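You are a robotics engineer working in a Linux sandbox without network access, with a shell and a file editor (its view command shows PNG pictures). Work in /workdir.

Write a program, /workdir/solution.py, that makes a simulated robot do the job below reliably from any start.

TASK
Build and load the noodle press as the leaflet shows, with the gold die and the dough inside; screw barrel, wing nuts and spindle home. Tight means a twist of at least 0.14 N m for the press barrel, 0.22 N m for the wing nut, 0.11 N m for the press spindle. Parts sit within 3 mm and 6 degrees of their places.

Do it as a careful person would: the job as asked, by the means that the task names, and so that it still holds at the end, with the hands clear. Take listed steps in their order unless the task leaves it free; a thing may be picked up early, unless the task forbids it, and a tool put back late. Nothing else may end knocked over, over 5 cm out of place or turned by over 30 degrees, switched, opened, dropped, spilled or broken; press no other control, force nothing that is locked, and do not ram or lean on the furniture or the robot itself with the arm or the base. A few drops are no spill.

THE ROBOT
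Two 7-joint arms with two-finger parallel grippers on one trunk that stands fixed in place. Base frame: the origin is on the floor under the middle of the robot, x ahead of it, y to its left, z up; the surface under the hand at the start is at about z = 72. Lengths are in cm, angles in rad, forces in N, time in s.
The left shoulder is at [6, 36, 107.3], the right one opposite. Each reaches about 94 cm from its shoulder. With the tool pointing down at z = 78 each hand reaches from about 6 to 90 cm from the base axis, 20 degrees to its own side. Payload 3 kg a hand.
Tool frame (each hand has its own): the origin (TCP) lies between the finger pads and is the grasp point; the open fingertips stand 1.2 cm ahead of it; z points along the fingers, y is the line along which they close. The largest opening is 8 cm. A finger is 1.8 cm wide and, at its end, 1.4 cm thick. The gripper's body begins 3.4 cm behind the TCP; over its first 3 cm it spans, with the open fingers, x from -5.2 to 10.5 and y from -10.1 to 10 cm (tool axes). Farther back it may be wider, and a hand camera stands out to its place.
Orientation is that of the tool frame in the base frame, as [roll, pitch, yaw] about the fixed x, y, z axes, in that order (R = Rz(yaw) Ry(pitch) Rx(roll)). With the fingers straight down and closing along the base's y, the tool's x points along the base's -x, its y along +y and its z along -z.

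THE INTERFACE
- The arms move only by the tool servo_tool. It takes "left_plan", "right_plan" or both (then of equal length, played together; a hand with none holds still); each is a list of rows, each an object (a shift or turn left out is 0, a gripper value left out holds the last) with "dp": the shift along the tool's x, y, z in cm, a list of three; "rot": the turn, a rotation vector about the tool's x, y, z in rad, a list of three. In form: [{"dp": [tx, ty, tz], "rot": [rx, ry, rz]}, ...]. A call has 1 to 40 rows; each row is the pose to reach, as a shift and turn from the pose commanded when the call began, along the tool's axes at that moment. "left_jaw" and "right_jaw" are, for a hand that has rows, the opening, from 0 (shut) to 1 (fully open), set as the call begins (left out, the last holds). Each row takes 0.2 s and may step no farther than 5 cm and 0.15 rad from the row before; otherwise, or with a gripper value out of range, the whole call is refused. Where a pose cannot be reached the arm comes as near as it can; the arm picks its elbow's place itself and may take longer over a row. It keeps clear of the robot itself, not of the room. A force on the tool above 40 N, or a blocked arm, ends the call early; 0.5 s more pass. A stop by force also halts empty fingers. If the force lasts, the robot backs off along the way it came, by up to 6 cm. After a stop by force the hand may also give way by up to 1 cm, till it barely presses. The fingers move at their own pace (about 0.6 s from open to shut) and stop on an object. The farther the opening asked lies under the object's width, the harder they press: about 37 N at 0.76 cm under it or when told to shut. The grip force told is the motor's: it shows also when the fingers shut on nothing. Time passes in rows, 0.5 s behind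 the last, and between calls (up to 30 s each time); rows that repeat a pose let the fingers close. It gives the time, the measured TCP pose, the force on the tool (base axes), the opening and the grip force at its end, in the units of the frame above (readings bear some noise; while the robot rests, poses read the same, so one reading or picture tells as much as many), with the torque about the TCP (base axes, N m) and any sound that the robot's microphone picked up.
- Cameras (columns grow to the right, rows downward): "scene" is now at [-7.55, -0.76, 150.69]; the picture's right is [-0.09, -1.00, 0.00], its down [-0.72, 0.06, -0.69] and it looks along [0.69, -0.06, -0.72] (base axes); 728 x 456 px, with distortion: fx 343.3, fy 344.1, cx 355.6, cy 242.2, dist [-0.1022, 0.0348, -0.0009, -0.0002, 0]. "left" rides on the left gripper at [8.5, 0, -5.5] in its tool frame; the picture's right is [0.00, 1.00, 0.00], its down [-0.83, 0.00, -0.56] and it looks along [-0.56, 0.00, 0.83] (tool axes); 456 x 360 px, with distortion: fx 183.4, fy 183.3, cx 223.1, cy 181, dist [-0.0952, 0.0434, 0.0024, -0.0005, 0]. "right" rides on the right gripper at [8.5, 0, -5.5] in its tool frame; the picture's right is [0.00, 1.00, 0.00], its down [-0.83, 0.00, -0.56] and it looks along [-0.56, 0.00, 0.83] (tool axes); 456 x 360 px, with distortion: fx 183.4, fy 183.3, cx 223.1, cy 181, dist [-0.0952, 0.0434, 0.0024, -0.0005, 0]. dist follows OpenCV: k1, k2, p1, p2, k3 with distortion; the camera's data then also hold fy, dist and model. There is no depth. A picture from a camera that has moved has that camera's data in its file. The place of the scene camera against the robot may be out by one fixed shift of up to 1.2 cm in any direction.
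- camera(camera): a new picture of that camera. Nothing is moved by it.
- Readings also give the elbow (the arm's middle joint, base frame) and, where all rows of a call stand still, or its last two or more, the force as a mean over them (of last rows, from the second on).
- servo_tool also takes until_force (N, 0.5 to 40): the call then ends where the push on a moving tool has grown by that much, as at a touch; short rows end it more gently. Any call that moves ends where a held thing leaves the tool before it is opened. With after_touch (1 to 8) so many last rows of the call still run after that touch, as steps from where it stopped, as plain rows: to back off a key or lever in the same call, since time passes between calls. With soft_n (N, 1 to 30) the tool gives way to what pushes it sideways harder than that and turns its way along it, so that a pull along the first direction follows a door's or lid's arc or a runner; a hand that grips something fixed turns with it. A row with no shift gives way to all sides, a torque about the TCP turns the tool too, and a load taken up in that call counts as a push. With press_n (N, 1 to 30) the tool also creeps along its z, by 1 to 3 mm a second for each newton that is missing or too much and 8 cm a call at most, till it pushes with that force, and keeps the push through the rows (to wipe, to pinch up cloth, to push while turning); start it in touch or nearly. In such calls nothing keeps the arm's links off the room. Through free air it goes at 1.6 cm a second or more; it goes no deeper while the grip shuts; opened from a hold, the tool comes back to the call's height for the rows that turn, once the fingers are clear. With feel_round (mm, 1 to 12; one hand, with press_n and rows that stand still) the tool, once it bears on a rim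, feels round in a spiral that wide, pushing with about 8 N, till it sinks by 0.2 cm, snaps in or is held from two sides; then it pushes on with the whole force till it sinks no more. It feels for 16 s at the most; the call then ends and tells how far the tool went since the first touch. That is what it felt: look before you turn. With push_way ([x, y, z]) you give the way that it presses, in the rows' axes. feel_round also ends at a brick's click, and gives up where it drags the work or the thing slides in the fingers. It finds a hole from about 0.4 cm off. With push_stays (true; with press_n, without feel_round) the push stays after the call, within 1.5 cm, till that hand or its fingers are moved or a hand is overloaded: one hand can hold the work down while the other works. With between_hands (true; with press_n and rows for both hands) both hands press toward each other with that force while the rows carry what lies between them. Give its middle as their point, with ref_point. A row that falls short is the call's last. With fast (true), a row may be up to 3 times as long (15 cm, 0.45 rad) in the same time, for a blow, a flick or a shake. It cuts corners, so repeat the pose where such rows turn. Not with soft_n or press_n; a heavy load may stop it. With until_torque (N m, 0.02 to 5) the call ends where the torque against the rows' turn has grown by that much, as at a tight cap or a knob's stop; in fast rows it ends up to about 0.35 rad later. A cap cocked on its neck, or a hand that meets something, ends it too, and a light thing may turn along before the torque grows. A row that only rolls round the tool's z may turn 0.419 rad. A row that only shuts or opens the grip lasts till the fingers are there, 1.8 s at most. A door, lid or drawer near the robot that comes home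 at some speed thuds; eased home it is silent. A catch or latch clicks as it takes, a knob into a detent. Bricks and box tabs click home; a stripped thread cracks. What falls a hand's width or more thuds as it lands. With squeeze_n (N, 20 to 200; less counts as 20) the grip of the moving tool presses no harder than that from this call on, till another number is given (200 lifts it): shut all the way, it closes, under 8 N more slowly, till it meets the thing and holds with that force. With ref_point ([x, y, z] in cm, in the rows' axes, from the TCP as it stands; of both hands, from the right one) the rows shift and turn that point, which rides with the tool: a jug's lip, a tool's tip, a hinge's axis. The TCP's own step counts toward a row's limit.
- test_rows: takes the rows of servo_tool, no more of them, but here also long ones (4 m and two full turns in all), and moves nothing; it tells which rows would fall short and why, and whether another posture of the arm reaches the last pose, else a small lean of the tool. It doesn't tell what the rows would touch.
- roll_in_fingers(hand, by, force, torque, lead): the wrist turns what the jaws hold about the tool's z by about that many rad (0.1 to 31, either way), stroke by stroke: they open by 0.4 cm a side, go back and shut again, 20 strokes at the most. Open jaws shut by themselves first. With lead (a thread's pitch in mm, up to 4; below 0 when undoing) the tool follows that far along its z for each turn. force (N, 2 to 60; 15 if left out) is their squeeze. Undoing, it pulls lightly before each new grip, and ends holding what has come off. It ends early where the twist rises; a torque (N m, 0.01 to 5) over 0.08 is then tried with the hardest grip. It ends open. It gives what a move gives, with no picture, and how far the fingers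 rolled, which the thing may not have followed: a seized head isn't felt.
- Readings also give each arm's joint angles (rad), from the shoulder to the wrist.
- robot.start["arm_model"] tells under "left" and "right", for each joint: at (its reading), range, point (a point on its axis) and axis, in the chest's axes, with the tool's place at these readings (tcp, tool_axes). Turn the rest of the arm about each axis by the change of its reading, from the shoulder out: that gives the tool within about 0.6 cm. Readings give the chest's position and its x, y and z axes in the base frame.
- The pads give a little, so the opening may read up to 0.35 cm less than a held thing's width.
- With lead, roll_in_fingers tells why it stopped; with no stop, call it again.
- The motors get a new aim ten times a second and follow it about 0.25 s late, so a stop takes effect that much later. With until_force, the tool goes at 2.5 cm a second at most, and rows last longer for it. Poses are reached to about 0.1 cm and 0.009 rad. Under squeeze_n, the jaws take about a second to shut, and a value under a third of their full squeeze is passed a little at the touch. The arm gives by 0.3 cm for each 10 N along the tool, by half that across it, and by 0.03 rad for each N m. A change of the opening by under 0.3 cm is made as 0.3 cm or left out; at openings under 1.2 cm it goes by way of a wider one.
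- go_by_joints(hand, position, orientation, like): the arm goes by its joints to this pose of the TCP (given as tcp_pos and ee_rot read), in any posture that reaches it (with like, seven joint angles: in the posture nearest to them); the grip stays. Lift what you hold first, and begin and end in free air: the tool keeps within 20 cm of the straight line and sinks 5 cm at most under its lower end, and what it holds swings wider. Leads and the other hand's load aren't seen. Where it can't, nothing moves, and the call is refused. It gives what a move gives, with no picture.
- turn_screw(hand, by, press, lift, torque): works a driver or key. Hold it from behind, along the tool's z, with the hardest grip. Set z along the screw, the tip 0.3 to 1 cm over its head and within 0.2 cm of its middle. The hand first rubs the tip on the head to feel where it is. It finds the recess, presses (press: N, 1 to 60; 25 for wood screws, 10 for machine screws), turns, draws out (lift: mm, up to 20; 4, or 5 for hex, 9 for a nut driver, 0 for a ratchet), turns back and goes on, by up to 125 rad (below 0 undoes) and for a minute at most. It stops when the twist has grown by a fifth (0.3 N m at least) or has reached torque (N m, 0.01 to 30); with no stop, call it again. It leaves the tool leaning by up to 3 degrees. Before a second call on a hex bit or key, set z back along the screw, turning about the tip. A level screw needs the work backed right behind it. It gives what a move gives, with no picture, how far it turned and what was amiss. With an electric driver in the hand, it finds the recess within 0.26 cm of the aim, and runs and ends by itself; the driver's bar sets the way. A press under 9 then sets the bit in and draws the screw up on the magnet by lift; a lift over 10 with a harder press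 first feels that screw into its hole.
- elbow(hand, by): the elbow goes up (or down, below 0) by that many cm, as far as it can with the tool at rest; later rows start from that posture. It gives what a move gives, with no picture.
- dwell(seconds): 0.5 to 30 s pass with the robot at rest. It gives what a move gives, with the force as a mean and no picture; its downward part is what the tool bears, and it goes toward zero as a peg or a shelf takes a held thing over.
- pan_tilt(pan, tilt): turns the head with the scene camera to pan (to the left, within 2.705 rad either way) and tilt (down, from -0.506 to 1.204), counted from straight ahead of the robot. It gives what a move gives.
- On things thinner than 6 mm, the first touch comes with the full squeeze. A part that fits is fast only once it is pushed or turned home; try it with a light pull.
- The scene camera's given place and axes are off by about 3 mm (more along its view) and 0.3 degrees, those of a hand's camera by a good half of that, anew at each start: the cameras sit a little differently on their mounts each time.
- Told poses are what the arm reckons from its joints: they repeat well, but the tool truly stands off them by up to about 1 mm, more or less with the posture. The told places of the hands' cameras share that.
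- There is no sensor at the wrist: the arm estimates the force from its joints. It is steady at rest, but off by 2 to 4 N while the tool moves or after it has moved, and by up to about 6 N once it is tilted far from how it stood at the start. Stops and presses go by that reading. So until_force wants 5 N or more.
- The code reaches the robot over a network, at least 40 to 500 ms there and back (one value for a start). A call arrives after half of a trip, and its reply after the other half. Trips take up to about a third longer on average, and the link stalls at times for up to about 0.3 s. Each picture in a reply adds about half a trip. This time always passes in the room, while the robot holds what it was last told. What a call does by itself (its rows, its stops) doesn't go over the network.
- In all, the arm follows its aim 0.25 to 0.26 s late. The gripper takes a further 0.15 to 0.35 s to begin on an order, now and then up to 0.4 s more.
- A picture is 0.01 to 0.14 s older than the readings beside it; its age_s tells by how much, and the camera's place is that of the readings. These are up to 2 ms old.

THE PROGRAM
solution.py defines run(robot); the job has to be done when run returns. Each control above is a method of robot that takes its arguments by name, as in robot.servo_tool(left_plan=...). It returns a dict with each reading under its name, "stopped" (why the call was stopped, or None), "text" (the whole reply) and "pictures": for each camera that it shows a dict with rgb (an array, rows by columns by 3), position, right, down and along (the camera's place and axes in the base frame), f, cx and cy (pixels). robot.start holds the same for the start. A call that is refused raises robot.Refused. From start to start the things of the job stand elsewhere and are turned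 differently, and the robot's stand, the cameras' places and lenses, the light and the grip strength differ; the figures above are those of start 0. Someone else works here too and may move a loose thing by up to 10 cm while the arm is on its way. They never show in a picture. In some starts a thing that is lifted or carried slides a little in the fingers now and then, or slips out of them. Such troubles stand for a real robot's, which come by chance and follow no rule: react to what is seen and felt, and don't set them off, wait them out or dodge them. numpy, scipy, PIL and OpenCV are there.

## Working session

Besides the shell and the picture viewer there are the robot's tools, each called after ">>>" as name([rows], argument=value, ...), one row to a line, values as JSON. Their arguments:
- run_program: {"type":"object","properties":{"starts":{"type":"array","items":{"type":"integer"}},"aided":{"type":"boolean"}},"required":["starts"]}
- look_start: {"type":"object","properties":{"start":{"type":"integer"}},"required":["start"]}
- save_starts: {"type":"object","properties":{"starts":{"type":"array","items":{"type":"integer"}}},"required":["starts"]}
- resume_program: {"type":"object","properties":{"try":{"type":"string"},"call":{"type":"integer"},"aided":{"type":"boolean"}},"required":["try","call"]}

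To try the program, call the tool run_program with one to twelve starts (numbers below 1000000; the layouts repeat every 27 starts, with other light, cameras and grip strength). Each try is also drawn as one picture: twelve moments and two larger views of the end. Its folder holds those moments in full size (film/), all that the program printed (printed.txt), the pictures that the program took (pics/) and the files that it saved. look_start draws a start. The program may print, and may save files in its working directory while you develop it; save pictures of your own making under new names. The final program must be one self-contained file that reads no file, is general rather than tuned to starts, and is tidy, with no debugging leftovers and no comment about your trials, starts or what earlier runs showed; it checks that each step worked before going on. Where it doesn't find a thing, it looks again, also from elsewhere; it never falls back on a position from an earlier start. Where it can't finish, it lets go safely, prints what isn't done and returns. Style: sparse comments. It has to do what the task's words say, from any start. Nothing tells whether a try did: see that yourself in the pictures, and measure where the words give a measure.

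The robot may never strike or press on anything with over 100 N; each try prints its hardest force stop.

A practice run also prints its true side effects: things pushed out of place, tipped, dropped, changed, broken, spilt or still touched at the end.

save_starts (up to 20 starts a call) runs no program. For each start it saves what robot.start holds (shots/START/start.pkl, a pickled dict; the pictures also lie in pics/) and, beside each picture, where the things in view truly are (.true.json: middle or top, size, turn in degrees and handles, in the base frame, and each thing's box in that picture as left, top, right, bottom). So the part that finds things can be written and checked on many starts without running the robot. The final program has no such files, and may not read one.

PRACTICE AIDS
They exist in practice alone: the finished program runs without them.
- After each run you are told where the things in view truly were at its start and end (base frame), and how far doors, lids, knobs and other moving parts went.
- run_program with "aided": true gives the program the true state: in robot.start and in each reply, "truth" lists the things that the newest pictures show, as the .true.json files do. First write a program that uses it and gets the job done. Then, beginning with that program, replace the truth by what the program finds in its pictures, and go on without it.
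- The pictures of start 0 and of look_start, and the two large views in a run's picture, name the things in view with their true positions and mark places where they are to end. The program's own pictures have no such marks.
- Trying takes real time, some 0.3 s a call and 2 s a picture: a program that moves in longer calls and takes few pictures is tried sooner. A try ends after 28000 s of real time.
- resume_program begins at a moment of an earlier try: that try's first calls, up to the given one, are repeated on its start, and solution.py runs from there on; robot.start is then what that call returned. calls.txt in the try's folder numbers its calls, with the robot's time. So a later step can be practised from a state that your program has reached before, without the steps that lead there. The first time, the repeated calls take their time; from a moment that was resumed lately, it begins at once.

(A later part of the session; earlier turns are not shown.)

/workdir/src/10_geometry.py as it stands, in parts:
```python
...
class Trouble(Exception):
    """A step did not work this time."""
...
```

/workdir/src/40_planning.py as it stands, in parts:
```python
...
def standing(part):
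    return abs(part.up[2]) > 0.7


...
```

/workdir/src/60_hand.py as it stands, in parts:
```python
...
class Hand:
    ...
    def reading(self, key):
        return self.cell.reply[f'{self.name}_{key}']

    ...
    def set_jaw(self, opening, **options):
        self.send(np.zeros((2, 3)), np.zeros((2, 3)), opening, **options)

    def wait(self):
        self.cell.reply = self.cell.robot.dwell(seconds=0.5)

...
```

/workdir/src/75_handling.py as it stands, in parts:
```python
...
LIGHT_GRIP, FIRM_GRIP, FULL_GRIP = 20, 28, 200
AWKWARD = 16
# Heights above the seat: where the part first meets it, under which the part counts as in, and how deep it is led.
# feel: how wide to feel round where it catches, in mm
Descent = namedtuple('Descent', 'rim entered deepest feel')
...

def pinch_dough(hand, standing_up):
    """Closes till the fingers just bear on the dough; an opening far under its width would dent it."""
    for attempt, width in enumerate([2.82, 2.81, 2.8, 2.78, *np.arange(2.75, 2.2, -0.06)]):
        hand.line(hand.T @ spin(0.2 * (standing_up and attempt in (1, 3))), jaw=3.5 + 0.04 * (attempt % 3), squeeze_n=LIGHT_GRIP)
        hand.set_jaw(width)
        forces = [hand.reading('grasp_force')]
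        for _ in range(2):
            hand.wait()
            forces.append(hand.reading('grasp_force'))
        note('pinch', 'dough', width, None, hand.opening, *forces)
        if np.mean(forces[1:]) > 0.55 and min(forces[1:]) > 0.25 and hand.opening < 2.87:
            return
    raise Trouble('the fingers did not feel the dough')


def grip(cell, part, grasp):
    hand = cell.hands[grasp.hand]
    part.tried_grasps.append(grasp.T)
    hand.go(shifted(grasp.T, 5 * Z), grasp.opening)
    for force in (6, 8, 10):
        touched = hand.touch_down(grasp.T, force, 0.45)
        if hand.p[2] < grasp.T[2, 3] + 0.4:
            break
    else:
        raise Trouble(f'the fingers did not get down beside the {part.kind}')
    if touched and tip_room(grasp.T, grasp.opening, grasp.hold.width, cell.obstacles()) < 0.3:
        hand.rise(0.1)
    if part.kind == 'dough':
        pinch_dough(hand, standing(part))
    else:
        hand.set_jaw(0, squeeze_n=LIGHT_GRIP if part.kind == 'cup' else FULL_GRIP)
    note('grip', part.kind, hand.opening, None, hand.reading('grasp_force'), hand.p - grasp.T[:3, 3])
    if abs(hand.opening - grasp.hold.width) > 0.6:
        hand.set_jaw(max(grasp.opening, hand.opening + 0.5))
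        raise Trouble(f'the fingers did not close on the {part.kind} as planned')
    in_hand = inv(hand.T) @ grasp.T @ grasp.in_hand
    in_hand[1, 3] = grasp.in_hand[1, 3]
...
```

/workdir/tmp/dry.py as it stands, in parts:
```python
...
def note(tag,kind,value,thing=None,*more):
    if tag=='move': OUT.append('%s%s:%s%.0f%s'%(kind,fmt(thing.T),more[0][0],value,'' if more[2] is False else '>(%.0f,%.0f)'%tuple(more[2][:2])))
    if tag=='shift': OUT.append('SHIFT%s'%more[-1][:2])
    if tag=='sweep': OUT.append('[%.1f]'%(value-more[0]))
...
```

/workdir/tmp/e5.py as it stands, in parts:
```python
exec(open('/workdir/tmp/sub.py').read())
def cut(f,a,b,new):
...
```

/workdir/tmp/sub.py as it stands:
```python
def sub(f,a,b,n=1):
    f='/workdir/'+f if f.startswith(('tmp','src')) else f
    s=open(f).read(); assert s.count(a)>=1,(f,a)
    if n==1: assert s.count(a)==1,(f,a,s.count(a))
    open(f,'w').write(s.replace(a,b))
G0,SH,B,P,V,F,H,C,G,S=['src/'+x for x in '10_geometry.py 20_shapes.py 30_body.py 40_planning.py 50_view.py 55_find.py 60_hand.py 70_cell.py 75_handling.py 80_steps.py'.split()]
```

```bash
cd /workdir && cat src/60_hand.py src/70_cell.py
```

```text
# ---------------------------------------------------------------- moving one hand

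def bearing(hand, T, roll):
    """A tool pose as place, lean and yaw, with the yaw counted so that the last joint stays in its range."""
    lean = swing(-Z, T[:3, 2])
    expected = np.arctan2(T[1, 3] + 36 * SIDES[hand], T[0, 3] - 6) - SIDES[hand] * roll
    yaw = expected + wrap(heading(turn(-lean) @ T[:3, :3] @ DOWN) - expected)
    return np.r_[T[:3, 3], lean, yaw]


def row_count(a, b, step, angle=0.135):
    d = b - a
    turning = (norm(d[3:]) + 0.15 * min(norm(d[3:6]), abs(d[6]))) / (2.9 if norm(d[:6]) < 1e-9 else 1)
    return int(np.ceil(max(norm(d[:3]) / step, turning / angle) - 1e-9))


def leg(a, b, step, angle=0.135):
    rows = np.linspace(a, b, row_count(a, b, step, angle) + 1)[1:]
    return tool(rows[:, :3], rows[:, 6], rows[:, 3:6]) if len(rows) else np.zeros((0, 4, 4))


def routes(a, b, loaded):
    """Ways from a to b: up, across and down, the lowest first. A load may go round by the front or the side."""
    far = norm((a - b)[:2]) > 6
    low = max(min(a[2], b[2]), 0 if loaded else 82) if far else max(a[2], b[2])
    tops = [(np.r_[a[:2], max(a[2], h), a[3:]], np.r_[b[:2], max(b[2], h), b[3:]], h)
            for h in [low] + [h for h in (78, 80, 84, 88, 92, 95, 98, 101, 105) if h > low + 1]]
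    lanes = [[(x, y) for y in ys] for x in (67, 62) for ys in ([a[1]], [b[1]], [a[1], b[1]])]
    lanes += [[(x, a[1] + dy) for x in xs] for dy in (-14, -7, 7, 14) for xs in ([a[0]], [a[0], 64]) if a[0] > 70 and b[2] < 85]
    for lane, (start, end, height) in itertools.product([[]] + lanes * (loaded and bool(far)), tops):
        lengths = np.cumsum(norm(np.diff([a[:2], *lane, b[:2]], axis=0)))
        in_passing = np.hypot(lengths[-1], end[2] - start[2]) / 4.6 * 0.11 + 0.15
        extra = np.eye(7)[6] * (b - a - np.clip(b - a, -in_passing, in_passing))
        for first, last in [(start + extra, end), (start, end - extra)] * int(abs(extra[6]) > 0.3) + [(start, end)]:
            corners = [np.r_[xy, height, (first + (last - first) * s / lengths[-1])[3:]] for xy, s in zip(lane, lengths)]
            yield [a, start, first, *corners, last, end, b]
    for start, end, _ in tops:
        yield [a, start, np.r_[min(60, a[0], b[0]), (start + end)[1:3] / 2, 0, 0, 0, (a[6] + b[6]) / 2], end, b]


def hazard(way, world):
    """How bad it would be if the load fell on this way: from high up, among things or near the edge of the reach."""
    p = np.vstack([np.linspace(a[:3], b[:3], row_count(a, b, 4.6) + 1) for a, b in zip(way, way[1:]) if norm(b - a) > 0.01] + [way[0][:3]])
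    below = np.c_[p[:, :2], np.tile([TABLE + 1, 3.5], (len(p), 1))]
    awkward = (clearance(below[:, None], [t for t in world if t.kind != 'board']) < 0) | (abs(p[:, 0] - 72) > 13)
    return (p[:, 2] - TABLE + 3) @ (1 + 2 * awkward)


class Hand:
    def __init__(self, cell, name):
        self.cell, self.name, self.lens = cell, name, Lens()
        self.load = self.grasp = None
        self.parked = False

    def reading(self, key):
        return self.cell.reply[f'{self.name}_{key}']

    @property
    def T(self):
        return pose(self.reading('tcp_pos'), Rotation.from_euler('xyz', self.reading('ee_rot')).as_matrix())

    @property
    def p(self):
        return self.T[:3, 3]

    @property
    def opening(self):
        return self.reading('opening')

    @property
    def roll(self):
        return self.reading('joint angles')[6]

    @property
    def yaw(self):
        return bearing(self.name, self.T, self.roll)[6]

    @property
    def twist(self):
        """The torque against a clockwise turn."""
        return self.reading('ft_torque')[2]

    @property
    def held(self):
        return Thing(self.load.kind, self.T @ self.load.T)

    def look(self):
        picture = self.cell.robot.camera(camera=self.name)['pictures'][self.name]
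        return View(picture, self.T, self.opening, self.lens)

    def feels_load(self):
        return self.opening > self.grasp.hold.width - 0.75 and (self.load.kind == 'dough' or self.reading('grasp_force') > 1)

    def check_hold(self):
        if self.load and not self.feels_load():
            raise Trouble(f'the {self.load.kind} slipped in the fingers')

    def send(self, shifts, turns, jaw=None, **options):
        """Plays rows given in the tool's axes. Returns why the call stopped, if it did."""
        options[f'{self.name}_plan'] = [{'dp': list(map(float, d)), 'rot': list(map(float, w))} for d, w in zip(shifts, turns)]
        if jaw is not None:
            options[f'{self.name}_jaw'] = float(np.clip(jaw / 8, 0, 1))
        self.parked = False
        self.cell.reply = self.cell.robot.servo_tool(**options)
        return self.cell.reply['stopped']

    def play(self, poses, jaw=None, **options):
        """Goes through poses of the base frame."""
        while len(poses):
            rows = inv(self.T) @ poses[:40]
            turns = rotvec(rows)
            count = next((i for i in range(1, len(rows)) if norm(turns[i]) > 2.95), len(rows))
            stopped = self.send(rows[:count, :3, 3], turns[:count], jaw, **options)
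            if stopped:
                return stopped
            poses, jaw = poses[count:], None
            if len(poses):
                poses = np.concatenate([self.between(poses[0], 4.6)[:-1], poses])
        return None

    def between(self, goal, step, angle=0.135):
        start = self.T
        d, w = goal[:3, 3] - start[:3, 3], rotvec(goal @ inv(start))
        rolls_only = norm(d) < 0.3 and norm(across(w, start[:3, 2])) < 0.02 and norm(w) > 0.3
        count = int(np.ceil(max(norm(d) / step, norm(w) / (0.145 if rolls_only else angle), 1)))
        share = np.arange(1, count + 1)[:, None] / count
        return pose(start[:3, 3] + share * d, turn(share * w) @ start[:3, :3])

    def line(self, goal, step=3.0, jaw=None, **options):
        return self.play(self.between(goal, step), jaw, **options)

    def settle(self, goal, within=0.06):
        """Goes to a near pose and takes out what the joints' friction leaves."""
        for _ in range(3):
            if norm((self.p - goal[:3, 3])[:2]) < within and abs(self.p[2] - goal[2, 3]) < 0.15 \
                    and norm(rotvec(goal @ inv(self.T))) < within / 10:
                break
            self.line(goal, 1.5)

    def touch_down(self, goal, force=6.0, step=0.3):
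        """Sinks toward the pose, slowly at the end; true if something was met on the way."""
        drag = np.clip(-self.reading('contact_force')[2], 0, 6)
        poses = self.between(goal, step)
        if self.p[2] > goal[2, 3] + 1:
            poses = np.concatenate([self.between(shifted(goal, 0.6 * Z), step), shifted(goal, np.outer([0.4, 0.25, 0.12, 0], Z))])
        return 'force' in (self.play(poses, until_force=float(force + drag)) or '')

    def feel_round(self, width):
        """Feels for a hole under the load; true if the load sank or is held from two sides."""
        still = np.zeros((3, 3))
        return 'sank' in (self.send(still, still, press_n=6, feel_round=width, push_way=list(map(float, -self.T[2, :3]))) or '')

    def rise(self, height, jaw=None):
        self.line(shifted(self.T, height * Z), 2.5, jaw)

    def set_jaw(self, opening, **options):
        self.send(np.zeros((2, 3)), np.zeros((2, 3)), opening, **options)

    def wait(self):
        self.cell.reply = self.cell.robot.dwell(seconds=0.5)

    def gaps(self, poses, world):
        spare, balls = bulk(self.name, poses)
        extra = paired(FINGER, self.opening)
        if self.load:
            hull = carry(self.load.T, self.load.shape.hull)
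            extra = np.vstack([extra, np.c_[hull, np.full(len(hull), 0.3)]])
        gap = room(balls, world)
        return spare, gap, np.minimum(gap, room(placed(poses, extra), world))

    def route(self, goal, world):
        a, b = bearing(self.name, self.T, self.roll), bearing(self.name, goal, posture(self.name, goal)[1])
        ends = self.gaps(np.array([self.T, goal]), world)
        best, best_margin = None, -np.inf
        ways = routes(a, b, self.load is not None)
        for way in sorted(ways, key=lambda w: hazard(w, world)) if self.load else ways:
            parts = [leg(p, q, 1.4, 0.09) for p, q in zip(way, way[1:])]
            poses = np.concatenate([goal[None], *parts])
            spare, bulk_gap, gap = self.gaps(poses, world)
            crossing = slice(1 + len(parts[0]), len(poses) - len(parts[-1]))
            short_hop = norm(a[:3] - b[:3]) < 8 and norm((a - b)[:2]) < 2 and norm((a - b)[3:]) < 0.2
            wanted = min(1.3, ends[2].min() - 0.3) if short_hop else 1.3
            margin = min(gap[crossing].min(initial=9) - wanted, bulk_gap.min() - min(0.5, ends[1].min() - 0.3),
                         (spare.min() - min(0, ends[0].min())) / 2 + 0.5)
            if margin > best_margin:
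                best, best_margin = way, margin
            if margin >= 0:
                break
        if best_margin < -1.0:
            raise Trouble('no free way for the hand')
        steps = [2.5] + [4.0 if self.load else 4.6] * (len(best) - 3) + [3.0]
        legs = [rows for rows in map(leg, best, best[1:], steps) if len(rows)] or [goal[None]]
        if self.load:  # a repeated row keeps the arm from cutting the corner
            legs = [np.concatenate([rows, rows[-1:]]) for rows in legs[:-1]] + legs[-1:]
        return np.concatenate(legs)

    def go(self, goal, jaw=None):
        """Travels to the pose around everything that is known."""
        self.cell.make_way(self)
        for attempt in range(3):
            if attempt == 2 or self.is_wound_up():
                self.unwind()
            stopped = self.play(self.route(goal, self.cell.obstacles()), jaw)
            self.check_hold()
            if stopped and 'left the tool' not in stopped:
                raise Trouble(f'the arm was stopped: {stopped}')
            if norm(self.p - goal[:3, 3]) < 1 and norm(rotvec(goal @ inv(self.T))) < 0.06 and not self.is_wound_up():
                return self.lift_elbow()
        raise Trouble('the arm did not get there')

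    def lift_elbow(self):
        """Keeps the elbow at the top, where the model of the arm has it."""
        joints = self.reading('joint angles')
        if abs(np.sin(joints[1]) * np.sin(joints[2])) > 0.24:
            self.cell.reply = self.cell.robot.elbow(hand=self.name, by=30)
            note('elbow', self.name, joints[2], None, self.reading('joint angles')[2])

    def is_wound_up(self):
        joints = self.reading('joint angles')
        return abs(joints[2]) > 1.5 or abs(joints[4]) > 2.5

    def unwind(self):
        """Takes up the arm's usual posture, well away from the work."""
        note('unwind', self.name, 0, None, self.reading('joint angles'))
        self.draw_back(52, 36, 104)
        self.cell.reply = self.cell.robot.go_by_joints(
            hand=self.name, position=list(self.reading('tcp_pos')), orientation=list(self.reading('ee_rot')),
            like=[0, -0.2, 0, 2.4, 0, 1, float(posture(self.name, self.T)[1])])

    def draw_back(self, x, outward, z):
        side = SIDES[self.name]
        yaw = np.clip(side * self.yaw, -1.7, 2.9) * side
        self.play(self.route(tool([x, -outward * side, z], yaw), self.cell.obstacles()))

    def park(self):
        self.draw_back(38, 47, 101)
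        self.parked = True


# ---------------------------------------------------------------- keeping track of the work place

KIT = ('bridge', 'yoke', 'cup', 'piston', 'die', 'spindle', 'ribbon die', 'barrel', 'dough', 'nut', 'nut')
LEAST_SCORE = {**dict.fromkeys(('board', 'stand', *KIT), 0.5), 'die': 0.45, 'nut': 0.42, 'dough': 0.3, 'spindle': 0.3, 'ribbon die': 0.55}
CAMERA, CAMERA_SLOPE = np.array([8.5, 0, -5.5]), 0.594
LOOKOUTS = {'left': [(59, 20, 0.33), (69, 22, 0.42), (67, 7, 0.42), (59, 2, 0.33)],
            'right': [(59, -19, 0.33), (68, -17, 0.42), (69, -40, 0.42), (59, -42, 0.33)]}


def aimed(eye, yaw, slope):
    """The tool pose that puts the camera at eye, looking along yaw at this slope from the vertical."""
    R = turn(np.multiply.outer(yaw, Z)) @ turn(np.multiply.outer(CAMERA_SLOPE - slope, Y)) @ DOWN
    return pose(eye - R @ CAMERA, R)


def best_fit(thing, steps, views, world, slack, basis=np.eye(3)):
    """The best of the fits that start from where the thing is expected, and from these steps away."""
    starts = [Thing(thing.kind, moved(thing.T, np.kron(np.eye(2), basis) @ step)) for step in np.vstack([np.zeros(6), *steps])]
    fits = [fit(start, views, world, slack, basis=basis) for start in starts]
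    return max(fits, key=lambda f: f.share + 0.03 * (f is fits[0]))


def gone_by(thing, T):
    """How far the thing's corners are at most from where they would be at T."""
    return norm(carry(thing.T, thing.shape.corners) - carry(T, thing.shape.corners)).max()


def rating(thing, views, known):
    return match(thing, np.zeros((1, 3)), views, clue_maps(thing.kind, views, known))[0]


class Cell:
    def __init__(self, robot):
        self.robot, self.reply = robot, robot.start
        self.hands = {name: Hand(self, name) for name in SIDES}
        self.fixed, self.built, self.loose, self.mirages = [], [], [], []
        self.stand = self.home = None

    def obstacles(self, *without):
        return [t for t in (*self.fixed, self.stand, *self.built, *self.loose) if t and t not in without]

    def make_way(self, hand):
        for other in self.hands.values():
            if other is not hand and not other.parked:
                other.park()

    def known(self, kind):
        return next(t for t in self.obstacles() if t.kind == kind)

    def missing(self):
        kinds = list(KIT)
        for thing in self.built + self.loose:
            kinds.remove(thing.kind)
        return kinds

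    def overview(self):
        views = []
        for hand in sorted(self.hands.values(), key=lambda h: (h.parked, h.name)):
            taken = []
            for x, y, slope in LOOKOUTS[hand.name]:
                hand.go(aimed(np.array([x, y, 105]), 0, slope), 8)
                taken.append(hand.look())
            if not hand.lens.calibrated:
                calibrate(taken)
            views += taken
        return views

    def survey(self):
        """Looks over the whole table and brings the list of things up to date."""
        views = self.overview()
        self.find_furnishings(views)
        for part in list(self.loose):
            thing, score = self.locate(part, views, 2.5)
            note('again', part.kind, score, thing)
            if score < LEAST_SCORE[part.kind]:
                self.loose.remove(part)
            elif norm(thing.p - part.p) > 0.5:
                part.T = thing.T
        for kind in self.missing():
            thing, score = find(kind, views, self.obstacles() + [t for t in self.mirages if t.kind == kind])
            note('survey', kind, score, thing)
            if score >= LEAST_SCORE[kind]:
                self.loose.append(thing)
        for kind in self.missing():
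            self.search_closely(kind, views)

    def find_furnishings(self, views):
        board, score = find('board', views, [])
        note('board', 'board', score, board)
        if score >= LEAST_SCORE['board'] and not (self.fixed and gone_by(furnishings(board)[0], self.fixed[0].T) < 1):
            self.fixed[:3] = furnishings(board)
        if not self.fixed:
            raise Trouble('the board was not found')
        if self.stand:
            return self.follow_stand(views, slack=0.5, least_change=0.6)
        stand, score = find('stand', views, self.fixed)
        if score < LEAST_SCORE['stand']:
            raise Trouble('the stand was not found')
        self.fixed += find_leaflet(views, [*self.fixed, stand])
        self.stand, self.home = stand, stand.T.copy()

    def search_closely(self, kind, views):
        for spot in spots(kind, views, clue_maps(kind, views, self.obstacles()), None, 0):
            if self.search_near(kind, spot, 3):
                return

    def search_near(self, kind, spot, within):
        spot = np.r_[spot[:2], floor_height(spot[None], self.obstacles())[0] + 1.5]
        views = self.look_at(spot, 2)
        thing, score = find(kind, views, self.obstacles(), spot, within) if views else (None, 0)
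        note('closely', kind, score, thing)
        if score >= LEAST_SCORE[kind]:
            self.loose.append(thing)
        return score >= LEAST_SCORE[kind]

    def look_for(self, hand, part):
        """Finds a part that has got away: straight under where it was, near by, or anywhere."""
        views, known = [hand.look()], self.obstacles()
        over_barrel = self.built and self.built[-1].kind == 'barrel' and norm((part.p - self.stand.p)[:2]) < 4
        if part.kind == 'dough' and over_barrel and self.dough_is_in(self.look_at(self.built[-1].p + 3 * Z)):
            return self.loose.append(Thing('dough', seats('dough', self.stand)[0]))
        drops = np.arange(0, footing(part, known) + 0.5, 0.25)
        scores = match(part, -np.outer(drops, Z), views, clue_maps(part.kind, views, [])) if len(drops) else np.zeros(0)
        candidates = [find(part.kind, views, known, part.p, 4)]
        for drop in drops[np.argsort(-scores)[:2]]:
            thing = fit(Thing(part.kind, shifted(part.T, -drop * Z)), views, known, [0.3, 0.3, 0.3, 0.05, 0.05, 0.1]).thing
            if clearance(np.r_[thing.p, 1.0][None], [t for t in known if t.kind != 'board']) < 2 + 3 * (part.kind in BARS):
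                candidates.append((thing, rating(thing, views, []) - 0.1))
        thing, score = max(candidates, key=lambda c: c[1])
        note('lost', part.kind, score, thing, [c[1] for c in candidates])
        if score >= LEAST_SCORE[part.kind]:
            self.loose.append(thing)
        elif not self.search_near(part.kind, part.p, 12):
            self.survey()

    def look_at(self, point, count=1, hands=SIDES, earlier=()):
        """Views of a point from near by, each from another side."""
        yaw, slope, far = (a.ravel() for a in np.meshgrid(np.arange(24) * np.pi / 12, (0.2, 0.4, 0.6, 0.8), (15, 19, 24)))
        eyes = point - far[:, None] * (np.sin(slope)[:, None] * level(yaw) - np.cos(slope)[:, None] * Z)
        T, cost, views = aimed(eyes, yaw, slope), 0.6 * far + 5 * np.abs(slope - 0.5), []
        for thing in self.obstacles():
            local = carry(inv(thing.T), np.vstack([point, eyes]))
            cost += 10 * np.any([solid.hides(local[1:], local[0], 0.8) for solid in thing.shape.solids if solid.distance(local[:1]) > 0.8], 0)
        for _ in range(count):
            stale = sum(2 * (7 - norm(eyes - view.eye)).clip(0) for view in (*earlier, *views))
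            costs = {hand: cost + stale + 3 * strain(hand.name, T, 8.0, self.obstacles()) + 4 * hand.parked
                     + np.abs(posture(hand.name, T)[1] - hand.roll) for hand in map(self.hands.get, hands)}
            hand = min(costs, key=lambda h: costs[h].min())
            if np.isfinite(costs[hand].min()):
                hand.go(T[costs[hand].argmin()], 8)
                views.append(hand.look())
        return views

    def locate(self, part, views, within):
        known = self.obstacles(part)
        if part.p[2] < 78 and not (part.kind == 'spindle' and part.up[2] > 0.9):
            return find(part.kind, views, known, part.p, within + 3 * (part.kind in BARS))
        thing = best_fit(part, np.outer([-0.35, 0.35], np.eye(6)[5]), views, known, [0.3, 0.3, 0.3, 0.03, 0.03, 0.2]).thing
        return thing, rating(thing, views, [])

    def inspect(self, part, grasp):
        """Looks at the part on the way down to the grasp and corrects its pose. False if it is not where it was."""
        hand, least, views = self.hands[grasp.hand], LEAST_SCORE[part.kind], []
        for rise, opening in ((11, 8), (5, grasp.opening)):
            T = shifted(grasp.T, rise * Z)
            if unit(carry(T, CAMERA[None])[0] - part.p)[2] > 0.6 and np.isfinite(strain(hand.name, T[None], opening, self.obstacles(part))):
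                hand.go(T, opening)
                views.append(hand.look())
            else:
                views += self.look_at(part.p, 1, [hand.name], views)
            if len(views) == 1:
                thing, score = self.locate(part, views, 2.5)
                note('look', part.kind, score, thing)
                if score < 0.85 * least:
                    thing, score = self.locate(part, views, 12)
                    note('wide', part.kind, score, thing)
                if score >= least and norm(thing.p - part.p) > 1.5:
                    part.T = thing.T
                    return False
        return self.confirm(part, views, [hand.name])

    def confirm(self, part, views=(), hands=SIDES):
        """Corrects the part's pose from near views, with new ones in doubt. False if it is not where it was."""
        least = LEAST_SCORE[part.kind]
        thing, score = self.locate(part, views, 2.5) if views else (None, 0)
        note('both', part.kind, score, thing, *([rating(thing, [v], self.obstacles(part)) for v in views] if thing else []))
        if score < least + 0.05 or rating(thing, views[-1:], self.obstacles(part)) < 0.4 * least:
            thing, score = self.locate(part, [*views[-1:], *self.look_at(part.p, 2, hands, views)], 2.5)
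            note('doubt', part.kind, score, thing)
        if score < 0.85 * least:
            self.loose.remove(part)
            self.mirages.append(part)
            if not self.search_near(part.kind, part.p, 12):
                self.survey()
            return False
        part.T = thing.T
        return True

    def dough_is_in(self, views):
        """The empty bore mirrors the gold die; dough that is stuck in the mouth is bright."""
        barrel, shares = self.known('barrel'), []
        points = barrel.p + np.c_[ring(0.9, 12), np.full(12, 1.25)]
        for view in views:
            at_mouth = points + (view.eye - points) * 1.65 / (view.eye[2] - points[0, 2])
            uv = view.project(points[norm((at_mouth - barrel.p)[:, :2]) < 1.55])
            if len(uv):
                shares += list(lookup(view.likeness('die') + view.likeness('dough'), uv[None]).ravel())
        note('bore', 'dough', np.mean(shares), None, len(shares))
        return len(shares) > 2 and np.mean(shares) < 0.45

    def follow_stand(self, views, held=(), slack=0.25, least_change=0):
        """Corrects the pose of the stand, and with it that of the parts on it. False if it is not to be seen."""
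        stand = self.stand

        def refit(T, slack):
            world = [*self.fixed, *self.loose, *held, *(Thing(t.kind, T @ inv(stand.T) @ t.T) for t in self.built)]
            return fit(Thing('stand', T), views, world, [slack, slack, 0.06, 0, 0, slack / 10], (1.2 * slack, 0.6 * slack, 0.15, 0.06, 0.0))

        result = refit(stand.T, slack)
        enough = 0.6 * result.sight
        for reach in (1.2, 2.4):
            if result.share < 0.5 and result.sight > 60:
                steps = itertools.product((-reach, 0, reach), (-reach, 0, reach), [0], [0], [0], (-0.1, 0, 0.1))
                starts = [moved(result.thing.T, np.array(step)) for step in steps]
                found = find('stand', views, self.fixed, stand.p, 12)[0] if reach > 2 else None
                starts += [found.T @ spin(np.pi * (found.T[:3, 0] @ stand.T[:3, 0] < 0))] if found else []
                result = max([result] + [refit(T, 0.6) for T in starts], key=lambda f: f.share * min(f.sight, enough))
        note('stand', 'stand', result.share, result.thing, result.sight)
        if result.share < 0.42 and result.sight > 60:
            return False
        motion = shifted(result.thing.T, (stand.p - result.thing.p) * Z) @ inv(stand.T)
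        for thing in (stand, *self.built) if gone_by(result.thing, stand.T) > least_change else ():
            thing.T = motion @ thing.T
        return True

    def follow_load(self, hand, view):
        """Corrects how the part sits in the fingers. False if it is not to be seen there."""
        slides = [sign * step for sign in (-1, 1) for step in np.diag([0.6, 0, 0.6, 0, 0.15, 0])[[0, 2, 4]]]
        result = best_fit(hand.held, slides, [view], [], [0.25, 0.04, 0.1, 0.005, 0.03, 0.05], hand.T[:3, :3])
        note('held', hand.load.kind, result.share, result.thing, result.sight, (inv(hand.T) @ result.thing.T - hand.load.T)[:3, 3], rating(result.thing, [view], []))
        hand.load.T = inv(hand.T) @ result.thing.T
        return result.share + rating(result.thing, [view], []) > (0.4 if hand.load.kind == 'dough' else 0.65)
```

```bash
cd /workdir && cat tmp/dev.py tmp/mkdev.sh tmp/dl.py tmp/t13.py tmp/t9.py; ls runs | tail -30
```

```text
# ---- development only
import pickle, time, traceback
NAMES={'press bridge':'bridge','round-hole die':'die','ribbon die':'ribbon die','noodle cup':'cup','noodle dough roll':'dough','piston':'piston','press yoke':'yoke','press barrel':'barrel','wing nut':'nut','press spindle':'spindle','press stand':'stand','noodle press kit board':'board'}
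_print=print
_LOG=open('log.txt','w')
def log(*a): _print(*a,file=_LOG,flush=True)
def print(*a): log('!!',*a); _print(*a)
DEV=dict(log=[],truth=[],cell=None,calls=0)
np.set_printoptions(precision=2,suppress=True,linewidth=200)
def tl(r):
    T=r.get('truth') or []
    return T['things'] if isinstance(T,dict) else T
class Spy:
    def __init__(s,robot): s._r=robot; s.start=robot.start; s.Refused=robot.Refused
    def __getattr__(s,n):
        f=getattr(s._r,n)
        def g(**k):
            DEV['calls']+=1
            r=f(**k)
            if n!='camera':
                hs=[h for h in SIDES if h+'_plan' in k or k.get('hand')==h]
                DEV.setdefault('readings',[]).append(dict(call=DEV['calls'],name=n,time=r['time'],stopped=r.get('stopped'),opts={a:(len(b) if a.endswith('_plan') else b) for a,b in k.items()},hand=hs[0] if hs else None,
                    **({a:r[hs[0]+'_'+a] for a in ('tcp_pos','ee_rot','joint angles','elbow','contact_force','ft_torque','opening','grasp_force')} if hs else {})))
            if n=='camera': DEV['last']=r
            elif r.get('stopped') and 'as much as was asked' not in r['stopped']: log('   > stop:',r['stopped'][:200])
            elif 'out of reach' in r.get('text',''): log('   >',[x[:200] for x in r['text'].split('\n') if 'out of reach' in x])
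            if 'heard' in r.get('text',''): log('   >',[x[:100] for x in r['text'].split('\n') if 'heard' in x])
            return r
        return g
_look=Hand.look
def look(s):
    v=_look(s); L=tl(DEV['last']); p=dict(v.picture); p['png']=cv2.imencode('.png',p.pop('rgb'))[1]
    for t in L:
        DEV['truth']=[o for o in DEV['truth'] if o['name']!=t['name'] or (t['name']=='wing nut' and any(o is q for q in L))]+[t]
    DEV['log'].append(dict(hand=s.name,pic=p,truth=L,T=s.T,opening=s.opening,call=DEV['calls'],notes=[],lens=s.lens.__dict__,
        world=[(t.kind,t.T.copy()) for t in s.cell.obstacles()],load=s.load and (s.load.kind,s.load.T.copy())))
    return v
Hand.look=look
def note(tag,kind,value,thing=None,*more):
    out='%4d #%d v%d %s %s %.2f'%(DEV['cell'].reply['time'],DEV['calls'],len(DEV['log'])-1,tag,kind,value)
    if thing is not None:
        out+=' %s t%.0f'%(thing.p,np.degrees(np.arccos(np.clip(thing.T[2,2],-1,1))))
        if kind in BARS+('stand',): out+=' y%.1f'%np.degrees(heading(thing.T))
        T=[t for t in DEV['truth'] if NAMES.get(t['name'])==kind]
        if T and tag not in('lower','felt','move'):
            t=min(T,key=lambda t:norm(thing.p-t['centre'])); e=thing.p-t['centre']
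            out+=' ERR %s t%d'%(e[:2] if kind=='stand' else e,t.get('tilt',-1))+(' y%d'%t.get('yaw',0) if kind in BARS+('stand','nut','spindle') else '')
        if DEV['log']: DEV['log'][-1]['notes'].append((tag,kind,thing.T.copy()))
    log(out,*[('%.2f'%m if isinstance(m,float) else 'hold%s'%((m.anchor,m.width,m.use),) if isinstance(m,Hold) else m) for m in more])
_init=Cell.__init__
def init(s,robot): _init(s,robot); DEV['cell']=s
Cell.__init__=init
_run=run
def run(robot):
    try: _run(Spy(robot))
    except Exception: print(traceback.format_exc()[-1500:])
    pickle.dump(DEV['log'],open('log.pkl','wb')); pickle.dump(DEV.get('readings'),open('readings.pkl','wb'))
    _print('end at %d s'%DEV['cell'].reply['time'])
_install=install
def install(cell,kind,stud):
    pack=lambda L:[(t.kind,t.T.copy()) for t in L]
    DEV.setdefault('states',{})[DEV['calls']]=dict(step=(kind,stud),fixed=pack(cell.fixed),built=pack(cell.built),loose=pack(cell.loose),stand=cell.stand.T.copy(),home=cell.home,
        hands={n:(h.parked,dict(h.lens.__dict__)) for n,h in cell.hands.items()})
    pickle.dump(DEV['states'],open('states.pkl','wb'))
    log('== %s at call %d'%(kind,DEV['calls']))
    return _install(cell,kind,stud)
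cd /workdir; cat src/[0-8]*.py tmp/dev.py $1 > solution.py; python3 -m pyflakes solution.py 2>/dev/null; python3 -c "import ast;ast.parse(open('solution.py').read())"
exec(open('/workdir/tmp/data.py').read())
np.set_printoptions(precision=2,suppress=True,linewidth=200)
def dload(d):
    L=pickle.load(open(f'/workdir/runs/{d}/log.pkl','rb')); V=[]
    for e in L:
        e['pic']['rgb']=cv2.imdecode(e['pic']['png'],1); lens=Lens(); lens.__dict__.update(e['lens'])
        V.append(View(e['pic'],e['T'],e['opening'],lens)); e['W']=[Thing(*t) for t in e['world']]
    return L,V
def show(d,idx,cols=3,scale=1.0):
    L,V=dload(d); sheet([cv2.resize(V[i].picture['rgb'][::-1,::-1],None,fx=scale,fy=scale,interpolation=cv2.INTER_CUBIC) for i in idx],cols)
import glob,re,pickle,collections
C=collections.Counter()
for f in sorted(glob.glob('runs/039_start*/log.txt')+glob.glob('runs/040_start*/log.txt')):
    L=open(f).read().split('\n'); cur=None
    for l in L:
        m=re.search(r' move (\w+) \S+ \[.*?\] t(\d+) (?:y\S+ )?\w+ hold\(\((.*?)\), ([\d.]+), \'(.*?)\'\) (\S+)',l)
        if m: cur=(m[1],'t%d'%(round(int(m[2])/30)*30),m[4],m[5],'seat' if m[6]=='False' else 'move'); C[cur,'n']+=1
        elif l.startswith('!!') and cur and 'no way' not in l and 'not found' not in l and 'Not done' not in l: C[cur,l.split(':')[1][:40]]+=1
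for k in sorted({k for k,_ in C}):
    print(k,{b:v for (a,b),v in C.items() if a==k})
H=collections.Counter()
for f in sorted(glob.glob('runs/040_start*/log.pkl')):
    for e in pickle.load(open(f,'rb')):
        for t in e['truth']:
            if t['name']=='wing nut' and t['centre'][2]<74.5: H[t['tilt'],round(t['foot_top_z'][1]-t['foot_top_z'][0],1),f[9:17]]+=1
A=collections.Counter((a,b) for a,b,c in H); print(sorted(A.items()))
import sys
exec(open('/workdir/tmp/dl.py').read())
L,V=dload('040_start26')
W=L[62]['W']
for t in W: print(t.kind,t.p,t.up)
nuts=[t for t in W if t.kind=='nut']
stand=[t for t in W if t.kind=='stand'][0]
for part in nuts:
    world=[t for t in W if t is not part]
    print('nut',part.p,part.up,standing(part))
    for use in ('tip up',None):
        g=grasps(part,world,SIDES,use); print(use,len(g),[(x.hand,x.hold.width,round(x.cost,1)) for x in g[:5]])
    g=any_grasps(part,world); print(len(g),[(x.hand,x.hold.width,round(x.cost,1)) for x in g[:5]])
    for stud in (-7,7):
        targets=seats('nut',stand,stud); hands=seating_hands('nut',targets,world)
        m=plan_step(part,world,hands,targets); print(stud,hands,m and (m.cost,m.grasp.hold,m.place[:3,3]))
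039_start2
039_start21
039_start25
039_start33
039_start4
039_start8
040_start13
040_start16
040_start19
040_start22
040_start23
040_start24
040_start25
040_start26
040_start3
040_start5
040_start7
040_start8
041_start25
042_start25
043_start25
044_start14
045_start11
046_start1
046_start13
046_start33
046_start4
047_start13
047_start33
047_start4
```

```bash
cd /workdir && cp -r src src_040 && cat > tmp/e1.py <<'EOF'
exec(open('/workdir/tmp/sub.py').read())
s=open('/workdir/src/75_handling.py').read()
a=s.index('def pinch_dough'); b=s.index('def grip(')
s=s[:a]+'''def pinch_dough(hand):
    """Closes till the fingers just bear on the dough. They overshoot a short step, so the opening asked never lies far
    under its width, which would dent it."""
    clear = DOUGH_WIDEST
    for attempt in range(12):
        hand.set_jaw(3.7 + 0.03 * (attempt % 4), squeeze_n=FULL_GRIP)
        hand.set_jaw(clear + 0.17 + 0.02 * (attempt % 3))
        if hand.opening - LEAST_STEP < clear - 0.07:
            continue
        hand.set_jaw(hand.opening - LEAST_STEP)
        forces = [hand.reading('grasp_force')]
        for _ in range(2):
            hand.wait()
            forces.append(hand.reading('grasp_force'))
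        note('pinch', 'dough', clear, None, hand.opening, *forces)
        if np.mean(forces) > 0.55:
            return
        clear = min(clear, hand.opening + 0.07)
    raise Trouble('the fingers did not feel the dough')


'''+s[b:]
s=s.replace("pinch_dough(hand, standing(part))","pinch_dough(hand)")
s=s.replace("AWKWARD = 16\n","AWKWARD = 16\nDOUGH_WIDEST, LEAST_STEP = 2.95, 0.22\n")
open('/workdir/src/75_handling.py','w').write(s)
EOF
python3 tmp/e1.py; cat tmp/x_d.py; sed -i "s/l.split(':')\[1\]\[:40\]/(l.split(':')+[''])[1][:40]/" tmp/t13.py; python3 tmp/t13.py
```

```text
def tr(h,name):
    h.look(); return [(t['centre'],t['yaw'],t['tilt']) for t in tl(DEV['last']) if NAMES.get(t['name'])==name]
def jaw(h,ask,**k):
    t0=cell_.reply['time']; o=h.opening; h.set_jaw(ask,**k); a=(cell_.reply['time']-t0,h.opening,h.reading('grasp_force')); h.wait(); b=(h.opening,h.reading('grasp_force')); h.wait()
    return '%.2f>%.2f %.1fs %.2f/%.1f %.2f/%.1f %.2f/%.1f'%(o,ask,*a,*b,h.opening,h.reading('grasp_force'))
def dough_test(cell):
    global cell_; cell_=cell
    h=cell.hands['right']; d=cell.known('dough')
    g=grasps(d,cell.obstacles(d),['right'],'seat')[0]
    h.go(shifted(g.T,5*Z),4.6); c=tr(h,'dough')[0]
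    for dl in (0.1,0.13,0.16,0.19,0.22,0.26):
        h.set_jaw(3.7,squeeze_n=200); h.set_jaw(3.12); log('F',jaw(h,h.opening-dl))
    h.set_jaw(4.6)
    T=shifted(g.T,(np.array(c[0])-d.p)*[1,1,0]); h.settle(shifted(T,3*Z)); h.touch_down(T,8,0.45)
    for k in range(5):
        for rep in range(3):
            h.line(T@spin(0.25*(k-2)),jaw=3.7); h.set_jaw(3.12); f=h.reading('grasp_force')
            log('P',k,f,jaw(h,h.opening-0.19))
        log(tr(h,'dough'))
    h.set_jaw(4.6); h.rise(6)
def run(robot):
    try: dough_test(truth_cell(Spy(robot)))
    except Exception: print(traceback.format_exc()[-1500:])
('barrel', 't0', '4.0', 'seat', 'move') {'n': 8, ' the fingers did not close on the barrel': 1}
('barrel', 't0', '4.0', 'seat', 'seat') {'n': 26, ' the barrel slipped in the fingers': 2, ' the barrel is not tight': 1}
('bridge', 't0', '1.75', 'seat', 'seat') {'n': 27, ' the bridge slipped in the fingers': 3}
('bridge', 't0', '5.8', '', 'move') {'n': 12, ' the bridge slipped in the fingers': 2}
('bridge', 't30', '5.8', '', 'move') {'n': 1}
('cup', 't0', '5.5', 'seat', 'move') {'n': 5}
('cup', 't0', '5.5', 'seat', 'seat') {'n': 25, ' the cup slipped in the fingers': 1}
('die', 't0', '3.6', 'seat', 'move') {'n': 6}
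('die', 't0', '3.6', 'seat', 'seat') {'n': 24, ' the die is not in its place': 1}
('dough', 't0', '2.78', 'seat', 'move') {'n': 2}
('dough', 't0', '2.78', 'seat', 'seat') {'n': 29, ' the dough slipped out of the fingers': 4, ' the dough is not in the fingers as it w': 1}
('dough', 't90', '2.78', 'tip up', 'move') {'n': 2}
('nut', 't0', '3.8', 'seat', 'move') {'n': 1}
('nut', 't0', '3.8', 'seat', 'seat') {'n': 37, ' the nut slipped in the fingers': 2}
('nut', 't120', '3.7', 'tip up', 'move') {'n': 1}
('nut', 't60', '3.7', 'tip up', 'move') {'n': 1}
('nut', 't90', '1.56', '', 'move') {'n': 28, ' the fingers did not get down beside the': 2}
('nut', 't90', '3.7', 'tip up', 'move') {'n': 56, ' the fingers did not close on the nut as': 3, ' the nut slipped in the fingers': 10, ' the fingers did not get down beside the': 3}
('piston', 't0', '1.68', 'seat', 'move') {'n': 5}
('piston', 't0', '1.68', 'seat', 'seat') {'n': 24, ' the yoke could not be taken the right w': 3}
('piston', 't30', '1.68', 'seat', 'move') {'n': 3}
('spindle', 't0', '4.2', 'seat', 'seat') {'n': 16, '': 15, ' the spindle slipped in the fingers': 1}
('spindle', 't120', '1.0', '', 'move') {'n': 1, ' the fingers did not close on the spindl': 1, ' the arm was stopped': 1}
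('spindle', 't60', '4.2', 'tip up', 'move') {'n': 1}
('spindle', 't90', '1.0', '', 'move') {'n': 9}
('spindle', 't90', '1.6', '', 'move') {'n': 3}
('spindle', 't90', '4.2', 'tip up', 'move') {'n': 19, ' the spindle slipped in the fingers': 3}
('yoke', 't0', '3.0', '', 'move') {'n': 1, ' the yoke slipped in the fingers': 1}
('yoke', 't0', '3.0', 'seat', 'move') {'n': 11, ' the yoke slipped in the fingers': 1}
('yoke', 't0', '3.0', 'seat', 'seat') {'n': 27, ' the yoke slipped in the fingers': 3, ' the yoke is not in its place': 2, ' the arm was stopped': 1}
[((0, 2.1), 9), ((90, 1.7), 10), ((90, 2.8), 12), ((107, 2.8), 1), ((123, 2.5), 3)]
```

```bash
cd /workdir && cat runs/047_start13/printed.txt | head -60; cat tmp/truthcell.py; cat tmp/droptest.py
```

```text
def from_truth(L,y0=None):
    st=[t for t in L if t['name']=='noodle press kit board']
    y0=st[0]['centre'][1] if st else -3.0 if y0 is None else y0
    q=spin(-np.pi/2)[:3,:3]
    W=[Thing('board',pose([73,y0,72.6],q)),Thing('rails',pose([78,y0+21.5,72.6],q)),Thing('block',pose([82.5,y0-26,72.6],q))]
    if not any(t['name']=='press stand' for t in L): W.append(Thing('stand',pose([77.5,y0,72.6],q)))
    for t in L:
        if 'leaflet' in t['name']: W.append(Thing('leaflet',pose([*t['centre'][:2],72],turn(Z*np.radians(t['yaw'])))@pose([0,-9.65,0])))
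        k=NAMES.get(t['name'])
        if k in (None,'board') or 'yaw' not in t: continue
        c=np.array(t['centre'],float); yaw=np.radians(t['yaw']); tl=np.radians(t['tilt'])
        if k in (None,'board'): continue
        R=turn(Z*yaw)
        if k=='stand': c[2]=72.6
        elif t['tilt']>45:
            R=R@turn(X*tl)
            if k=='nut' and t['tilt']==90 and t['foot_top_z'][1]-t['foot_top_z'][0]>2.5: R=R@turn(Z*0.35)
        elif t['tilt']>0:
            if k in('yoke','bridge'): R=R@turn(Y*tl) if t['tilt']<10 or k=='bridge' and 0 else R@turn(X*tl*(-1 if k=='bridge' else 1))
            else:
                d=np.array([(c[0]-73)/15,(c[1]-y0)/32]); o=np.zeros(3); i=np.abs(d).argmax(); o[i]=np.sign(d[i])
                R=turn(np.cross(Z,o)*tl)@R
        W.append(Thing(k,pose(c,R)))
    return W

def truth_cell(robot):
    cell=Cell(robot); L=list(tl(robot.start))
    for n,h in cell.hands.items():
        calibrate([View(robot.start['pictures'][n],h.T,h.opening,h.lens)])
    W=from_truth(L); DEV['truth']=L
    cell.fixed=[t for t in W if t.kind in FIXED[:4]]; cell.stand=[t for t in W if t.kind=='stand'][0]; cell.home=cell.stand.T.copy()
    cell.loose=[t for t in W if t.kind not in FIXED]
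    return cell
import sys,time
sys.argv,ARGS=sys.argv[:1],sys.argv[1:]
__name__='x'
exec(open('/workdir/tmp/dry.py').read())
W0=layout(6)
def state(kind,stud):
    fixed=[t for t in W0 if t.kind in FIXED[:4]]; stand=Thing('stand',[t for t in W0 if t.kind=='stand'][0].T.copy())
    i=STEPS.index((kind,stud))
    if i>3: stand.T=stand.T@spin(-0.1)
    built=[Thing(k,seats(k,stand,s)[0]) for k,s in STEPS[:i]]
    return fixed,stand,built
def drops(kind,stud,n,rests=None):
    rng=np.random.default_rng(1); fixed,stand,built=state(kind,stud); world=fixed+[stand]+built
    while n:
        up,h,_=(rests or RESTS[kind])[rng.integers(len(rests or RESTS[kind]))]
        xy=stand.p[:2]+rng.uniform([-11,-16],[14,16])
        T=spin(rng.uniform(0,6.3))@pose(R=turn(swing(unit(np.array(up,float)),Z))); T[:3,3]=[*xy,floor_height(np.r_[xy,0][None],world)[0]+h]
        t=Thing(kind,T); pts=carry(T,t.shape.points)
        if clearance(np.c_[pts,np.zeros(len(pts))][None],[w for w in world])[0]<-0.12: continue
        n-=1; yield t,world,stand
for kind,stud in [s for s in STEPS if s[0] in ARGS and s[1]<=0]:
    out=[];t0=time.time()
    for t,world,stand in drops(kind,stud,40):
        targets=seats(kind,stand,stud); hands=seating_hands(kind,targets,world)
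        m=plan_step(t,world,hands,targets)
        d=t.p-stand.p
        out.append((m.cost if m else -1,'(%.0f,%.0f)t%.0f'%(d[0],d[1],np.degrees(np.arccos(t.up[2])))))
    _print(kind,'%.0fs'%(time.time()-t0),'none:',len([1 for c,s in out if c<0]),sorted(s for c,s in out if c<0),'hard:',['%s:%.0f'%(s,c) for c,s in out if c>40],flush=True)
```

```bash
cd /workdir && cat runs/047_start13/log.txt; grep -c . runs/046_start13/log.txt; head -30 runs/046_start13/log.txt
```

```text
F 3.10>3.00 1.0s 3.10/0.0 3.10/0.0 3.10/0.2
F 3.10>2.97 1.1s 3.10/0.0 3.10/0.1 3.10/0.0
F 3.10>2.94 1.0s 3.10/0.0 3.10/0.2 3.10/0.0
F 3.10>2.91 1.6s 2.81/0.0 2.81/0.1 2.81/0.1
F 3.10>2.88 1.6s 2.81/0.1 2.81/0.0 2.81/0.0
F 3.10>2.84 1.1s 2.81/0.1 2.81/0.1 2.81/0.1
P 0 0.0 3.10>2.91 1.0s 2.84/1.3 2.84/1.2 2.84/1.5
P 0 0.2 3.14>2.95 1.0s 2.84/0.3 2.84/0.1 2.84/0.3
P 0 0.0 3.14>2.95 1.6s 2.87/1.3 2.87/1.4 2.87/0.8
[([80.8, -34.2, 74.2], -118.0, 0)]
P 1 0.0 3.07>2.88 1.5s 2.81/1.2 2.81/1.4 2.81/0.7
P 1 0.0 3.10>2.91 1.5s 2.87/2.5 2.87/3.0 2.87/3.1
P 1 0.0 3.07>2.88 1.1s 2.84/1.4 2.84/3.3 2.84/3.3
[([80.7, -34.2, 74.2], -132.0, 0)]
P 2 0.0 3.14>2.95 1.0s 2.87/1.3 2.87/0.4 2.87/1.2
P 2 0.1 3.17>2.98 1.5s 2.90/1.1 2.90/0.6 2.90/0.8
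P 2 0.1 3.10>2.91 1.1s 3.10/0.0 3.10/0.1 3.10/0.0
[([80.7, -34.2, 74.2], -137.0, 0)]
P 3 0.1 3.10>2.91 1.0s 3.10/0.1 3.10/0.0 3.10/0.1
P 3 0.0 3.10>2.91 1.1s 3.10/0.0 3.10/0.1 3.10/0.0
P 3 0.1 3.10>2.91 1.0s 3.10/0.0 3.10/0.1 3.10/0.0
[([80.7, -34.2, 74.2], -137.0, 0)]
P 4 0.1 3.07>2.88 1.0s 2.84/1.7 2.84/1.7 2.84/2.3
P 4 0.4 3.14>2.95 1.5s 2.90/2.5 2.90/2.2 2.90/2.2
P 4 0.5 3.17>2.98 1.0s 2.94/1.7 2.94/2.2 2.94/2.5
[([80.7, -34.1, 74.2], -137.0, 0)]
9
['stopped', 'text', 'every row is in reach', 'truth', 'pictures']
!! Traceback (most recent call last):
  File "solution.py", line 2226, in run
    try: dough_test(truth_cell(Spy(robot)))
         ~~~~~~~~~~^^^^^^^^^^^^^^^^^^^^^^^^
  File "solution.py", line 2221, in dough_test
    r=probe(); S.append((r['time']-t0,r['right_opening'],r['right_grasp_force']))
                         ~^^^^^^^^
KeyError: 'time'
```

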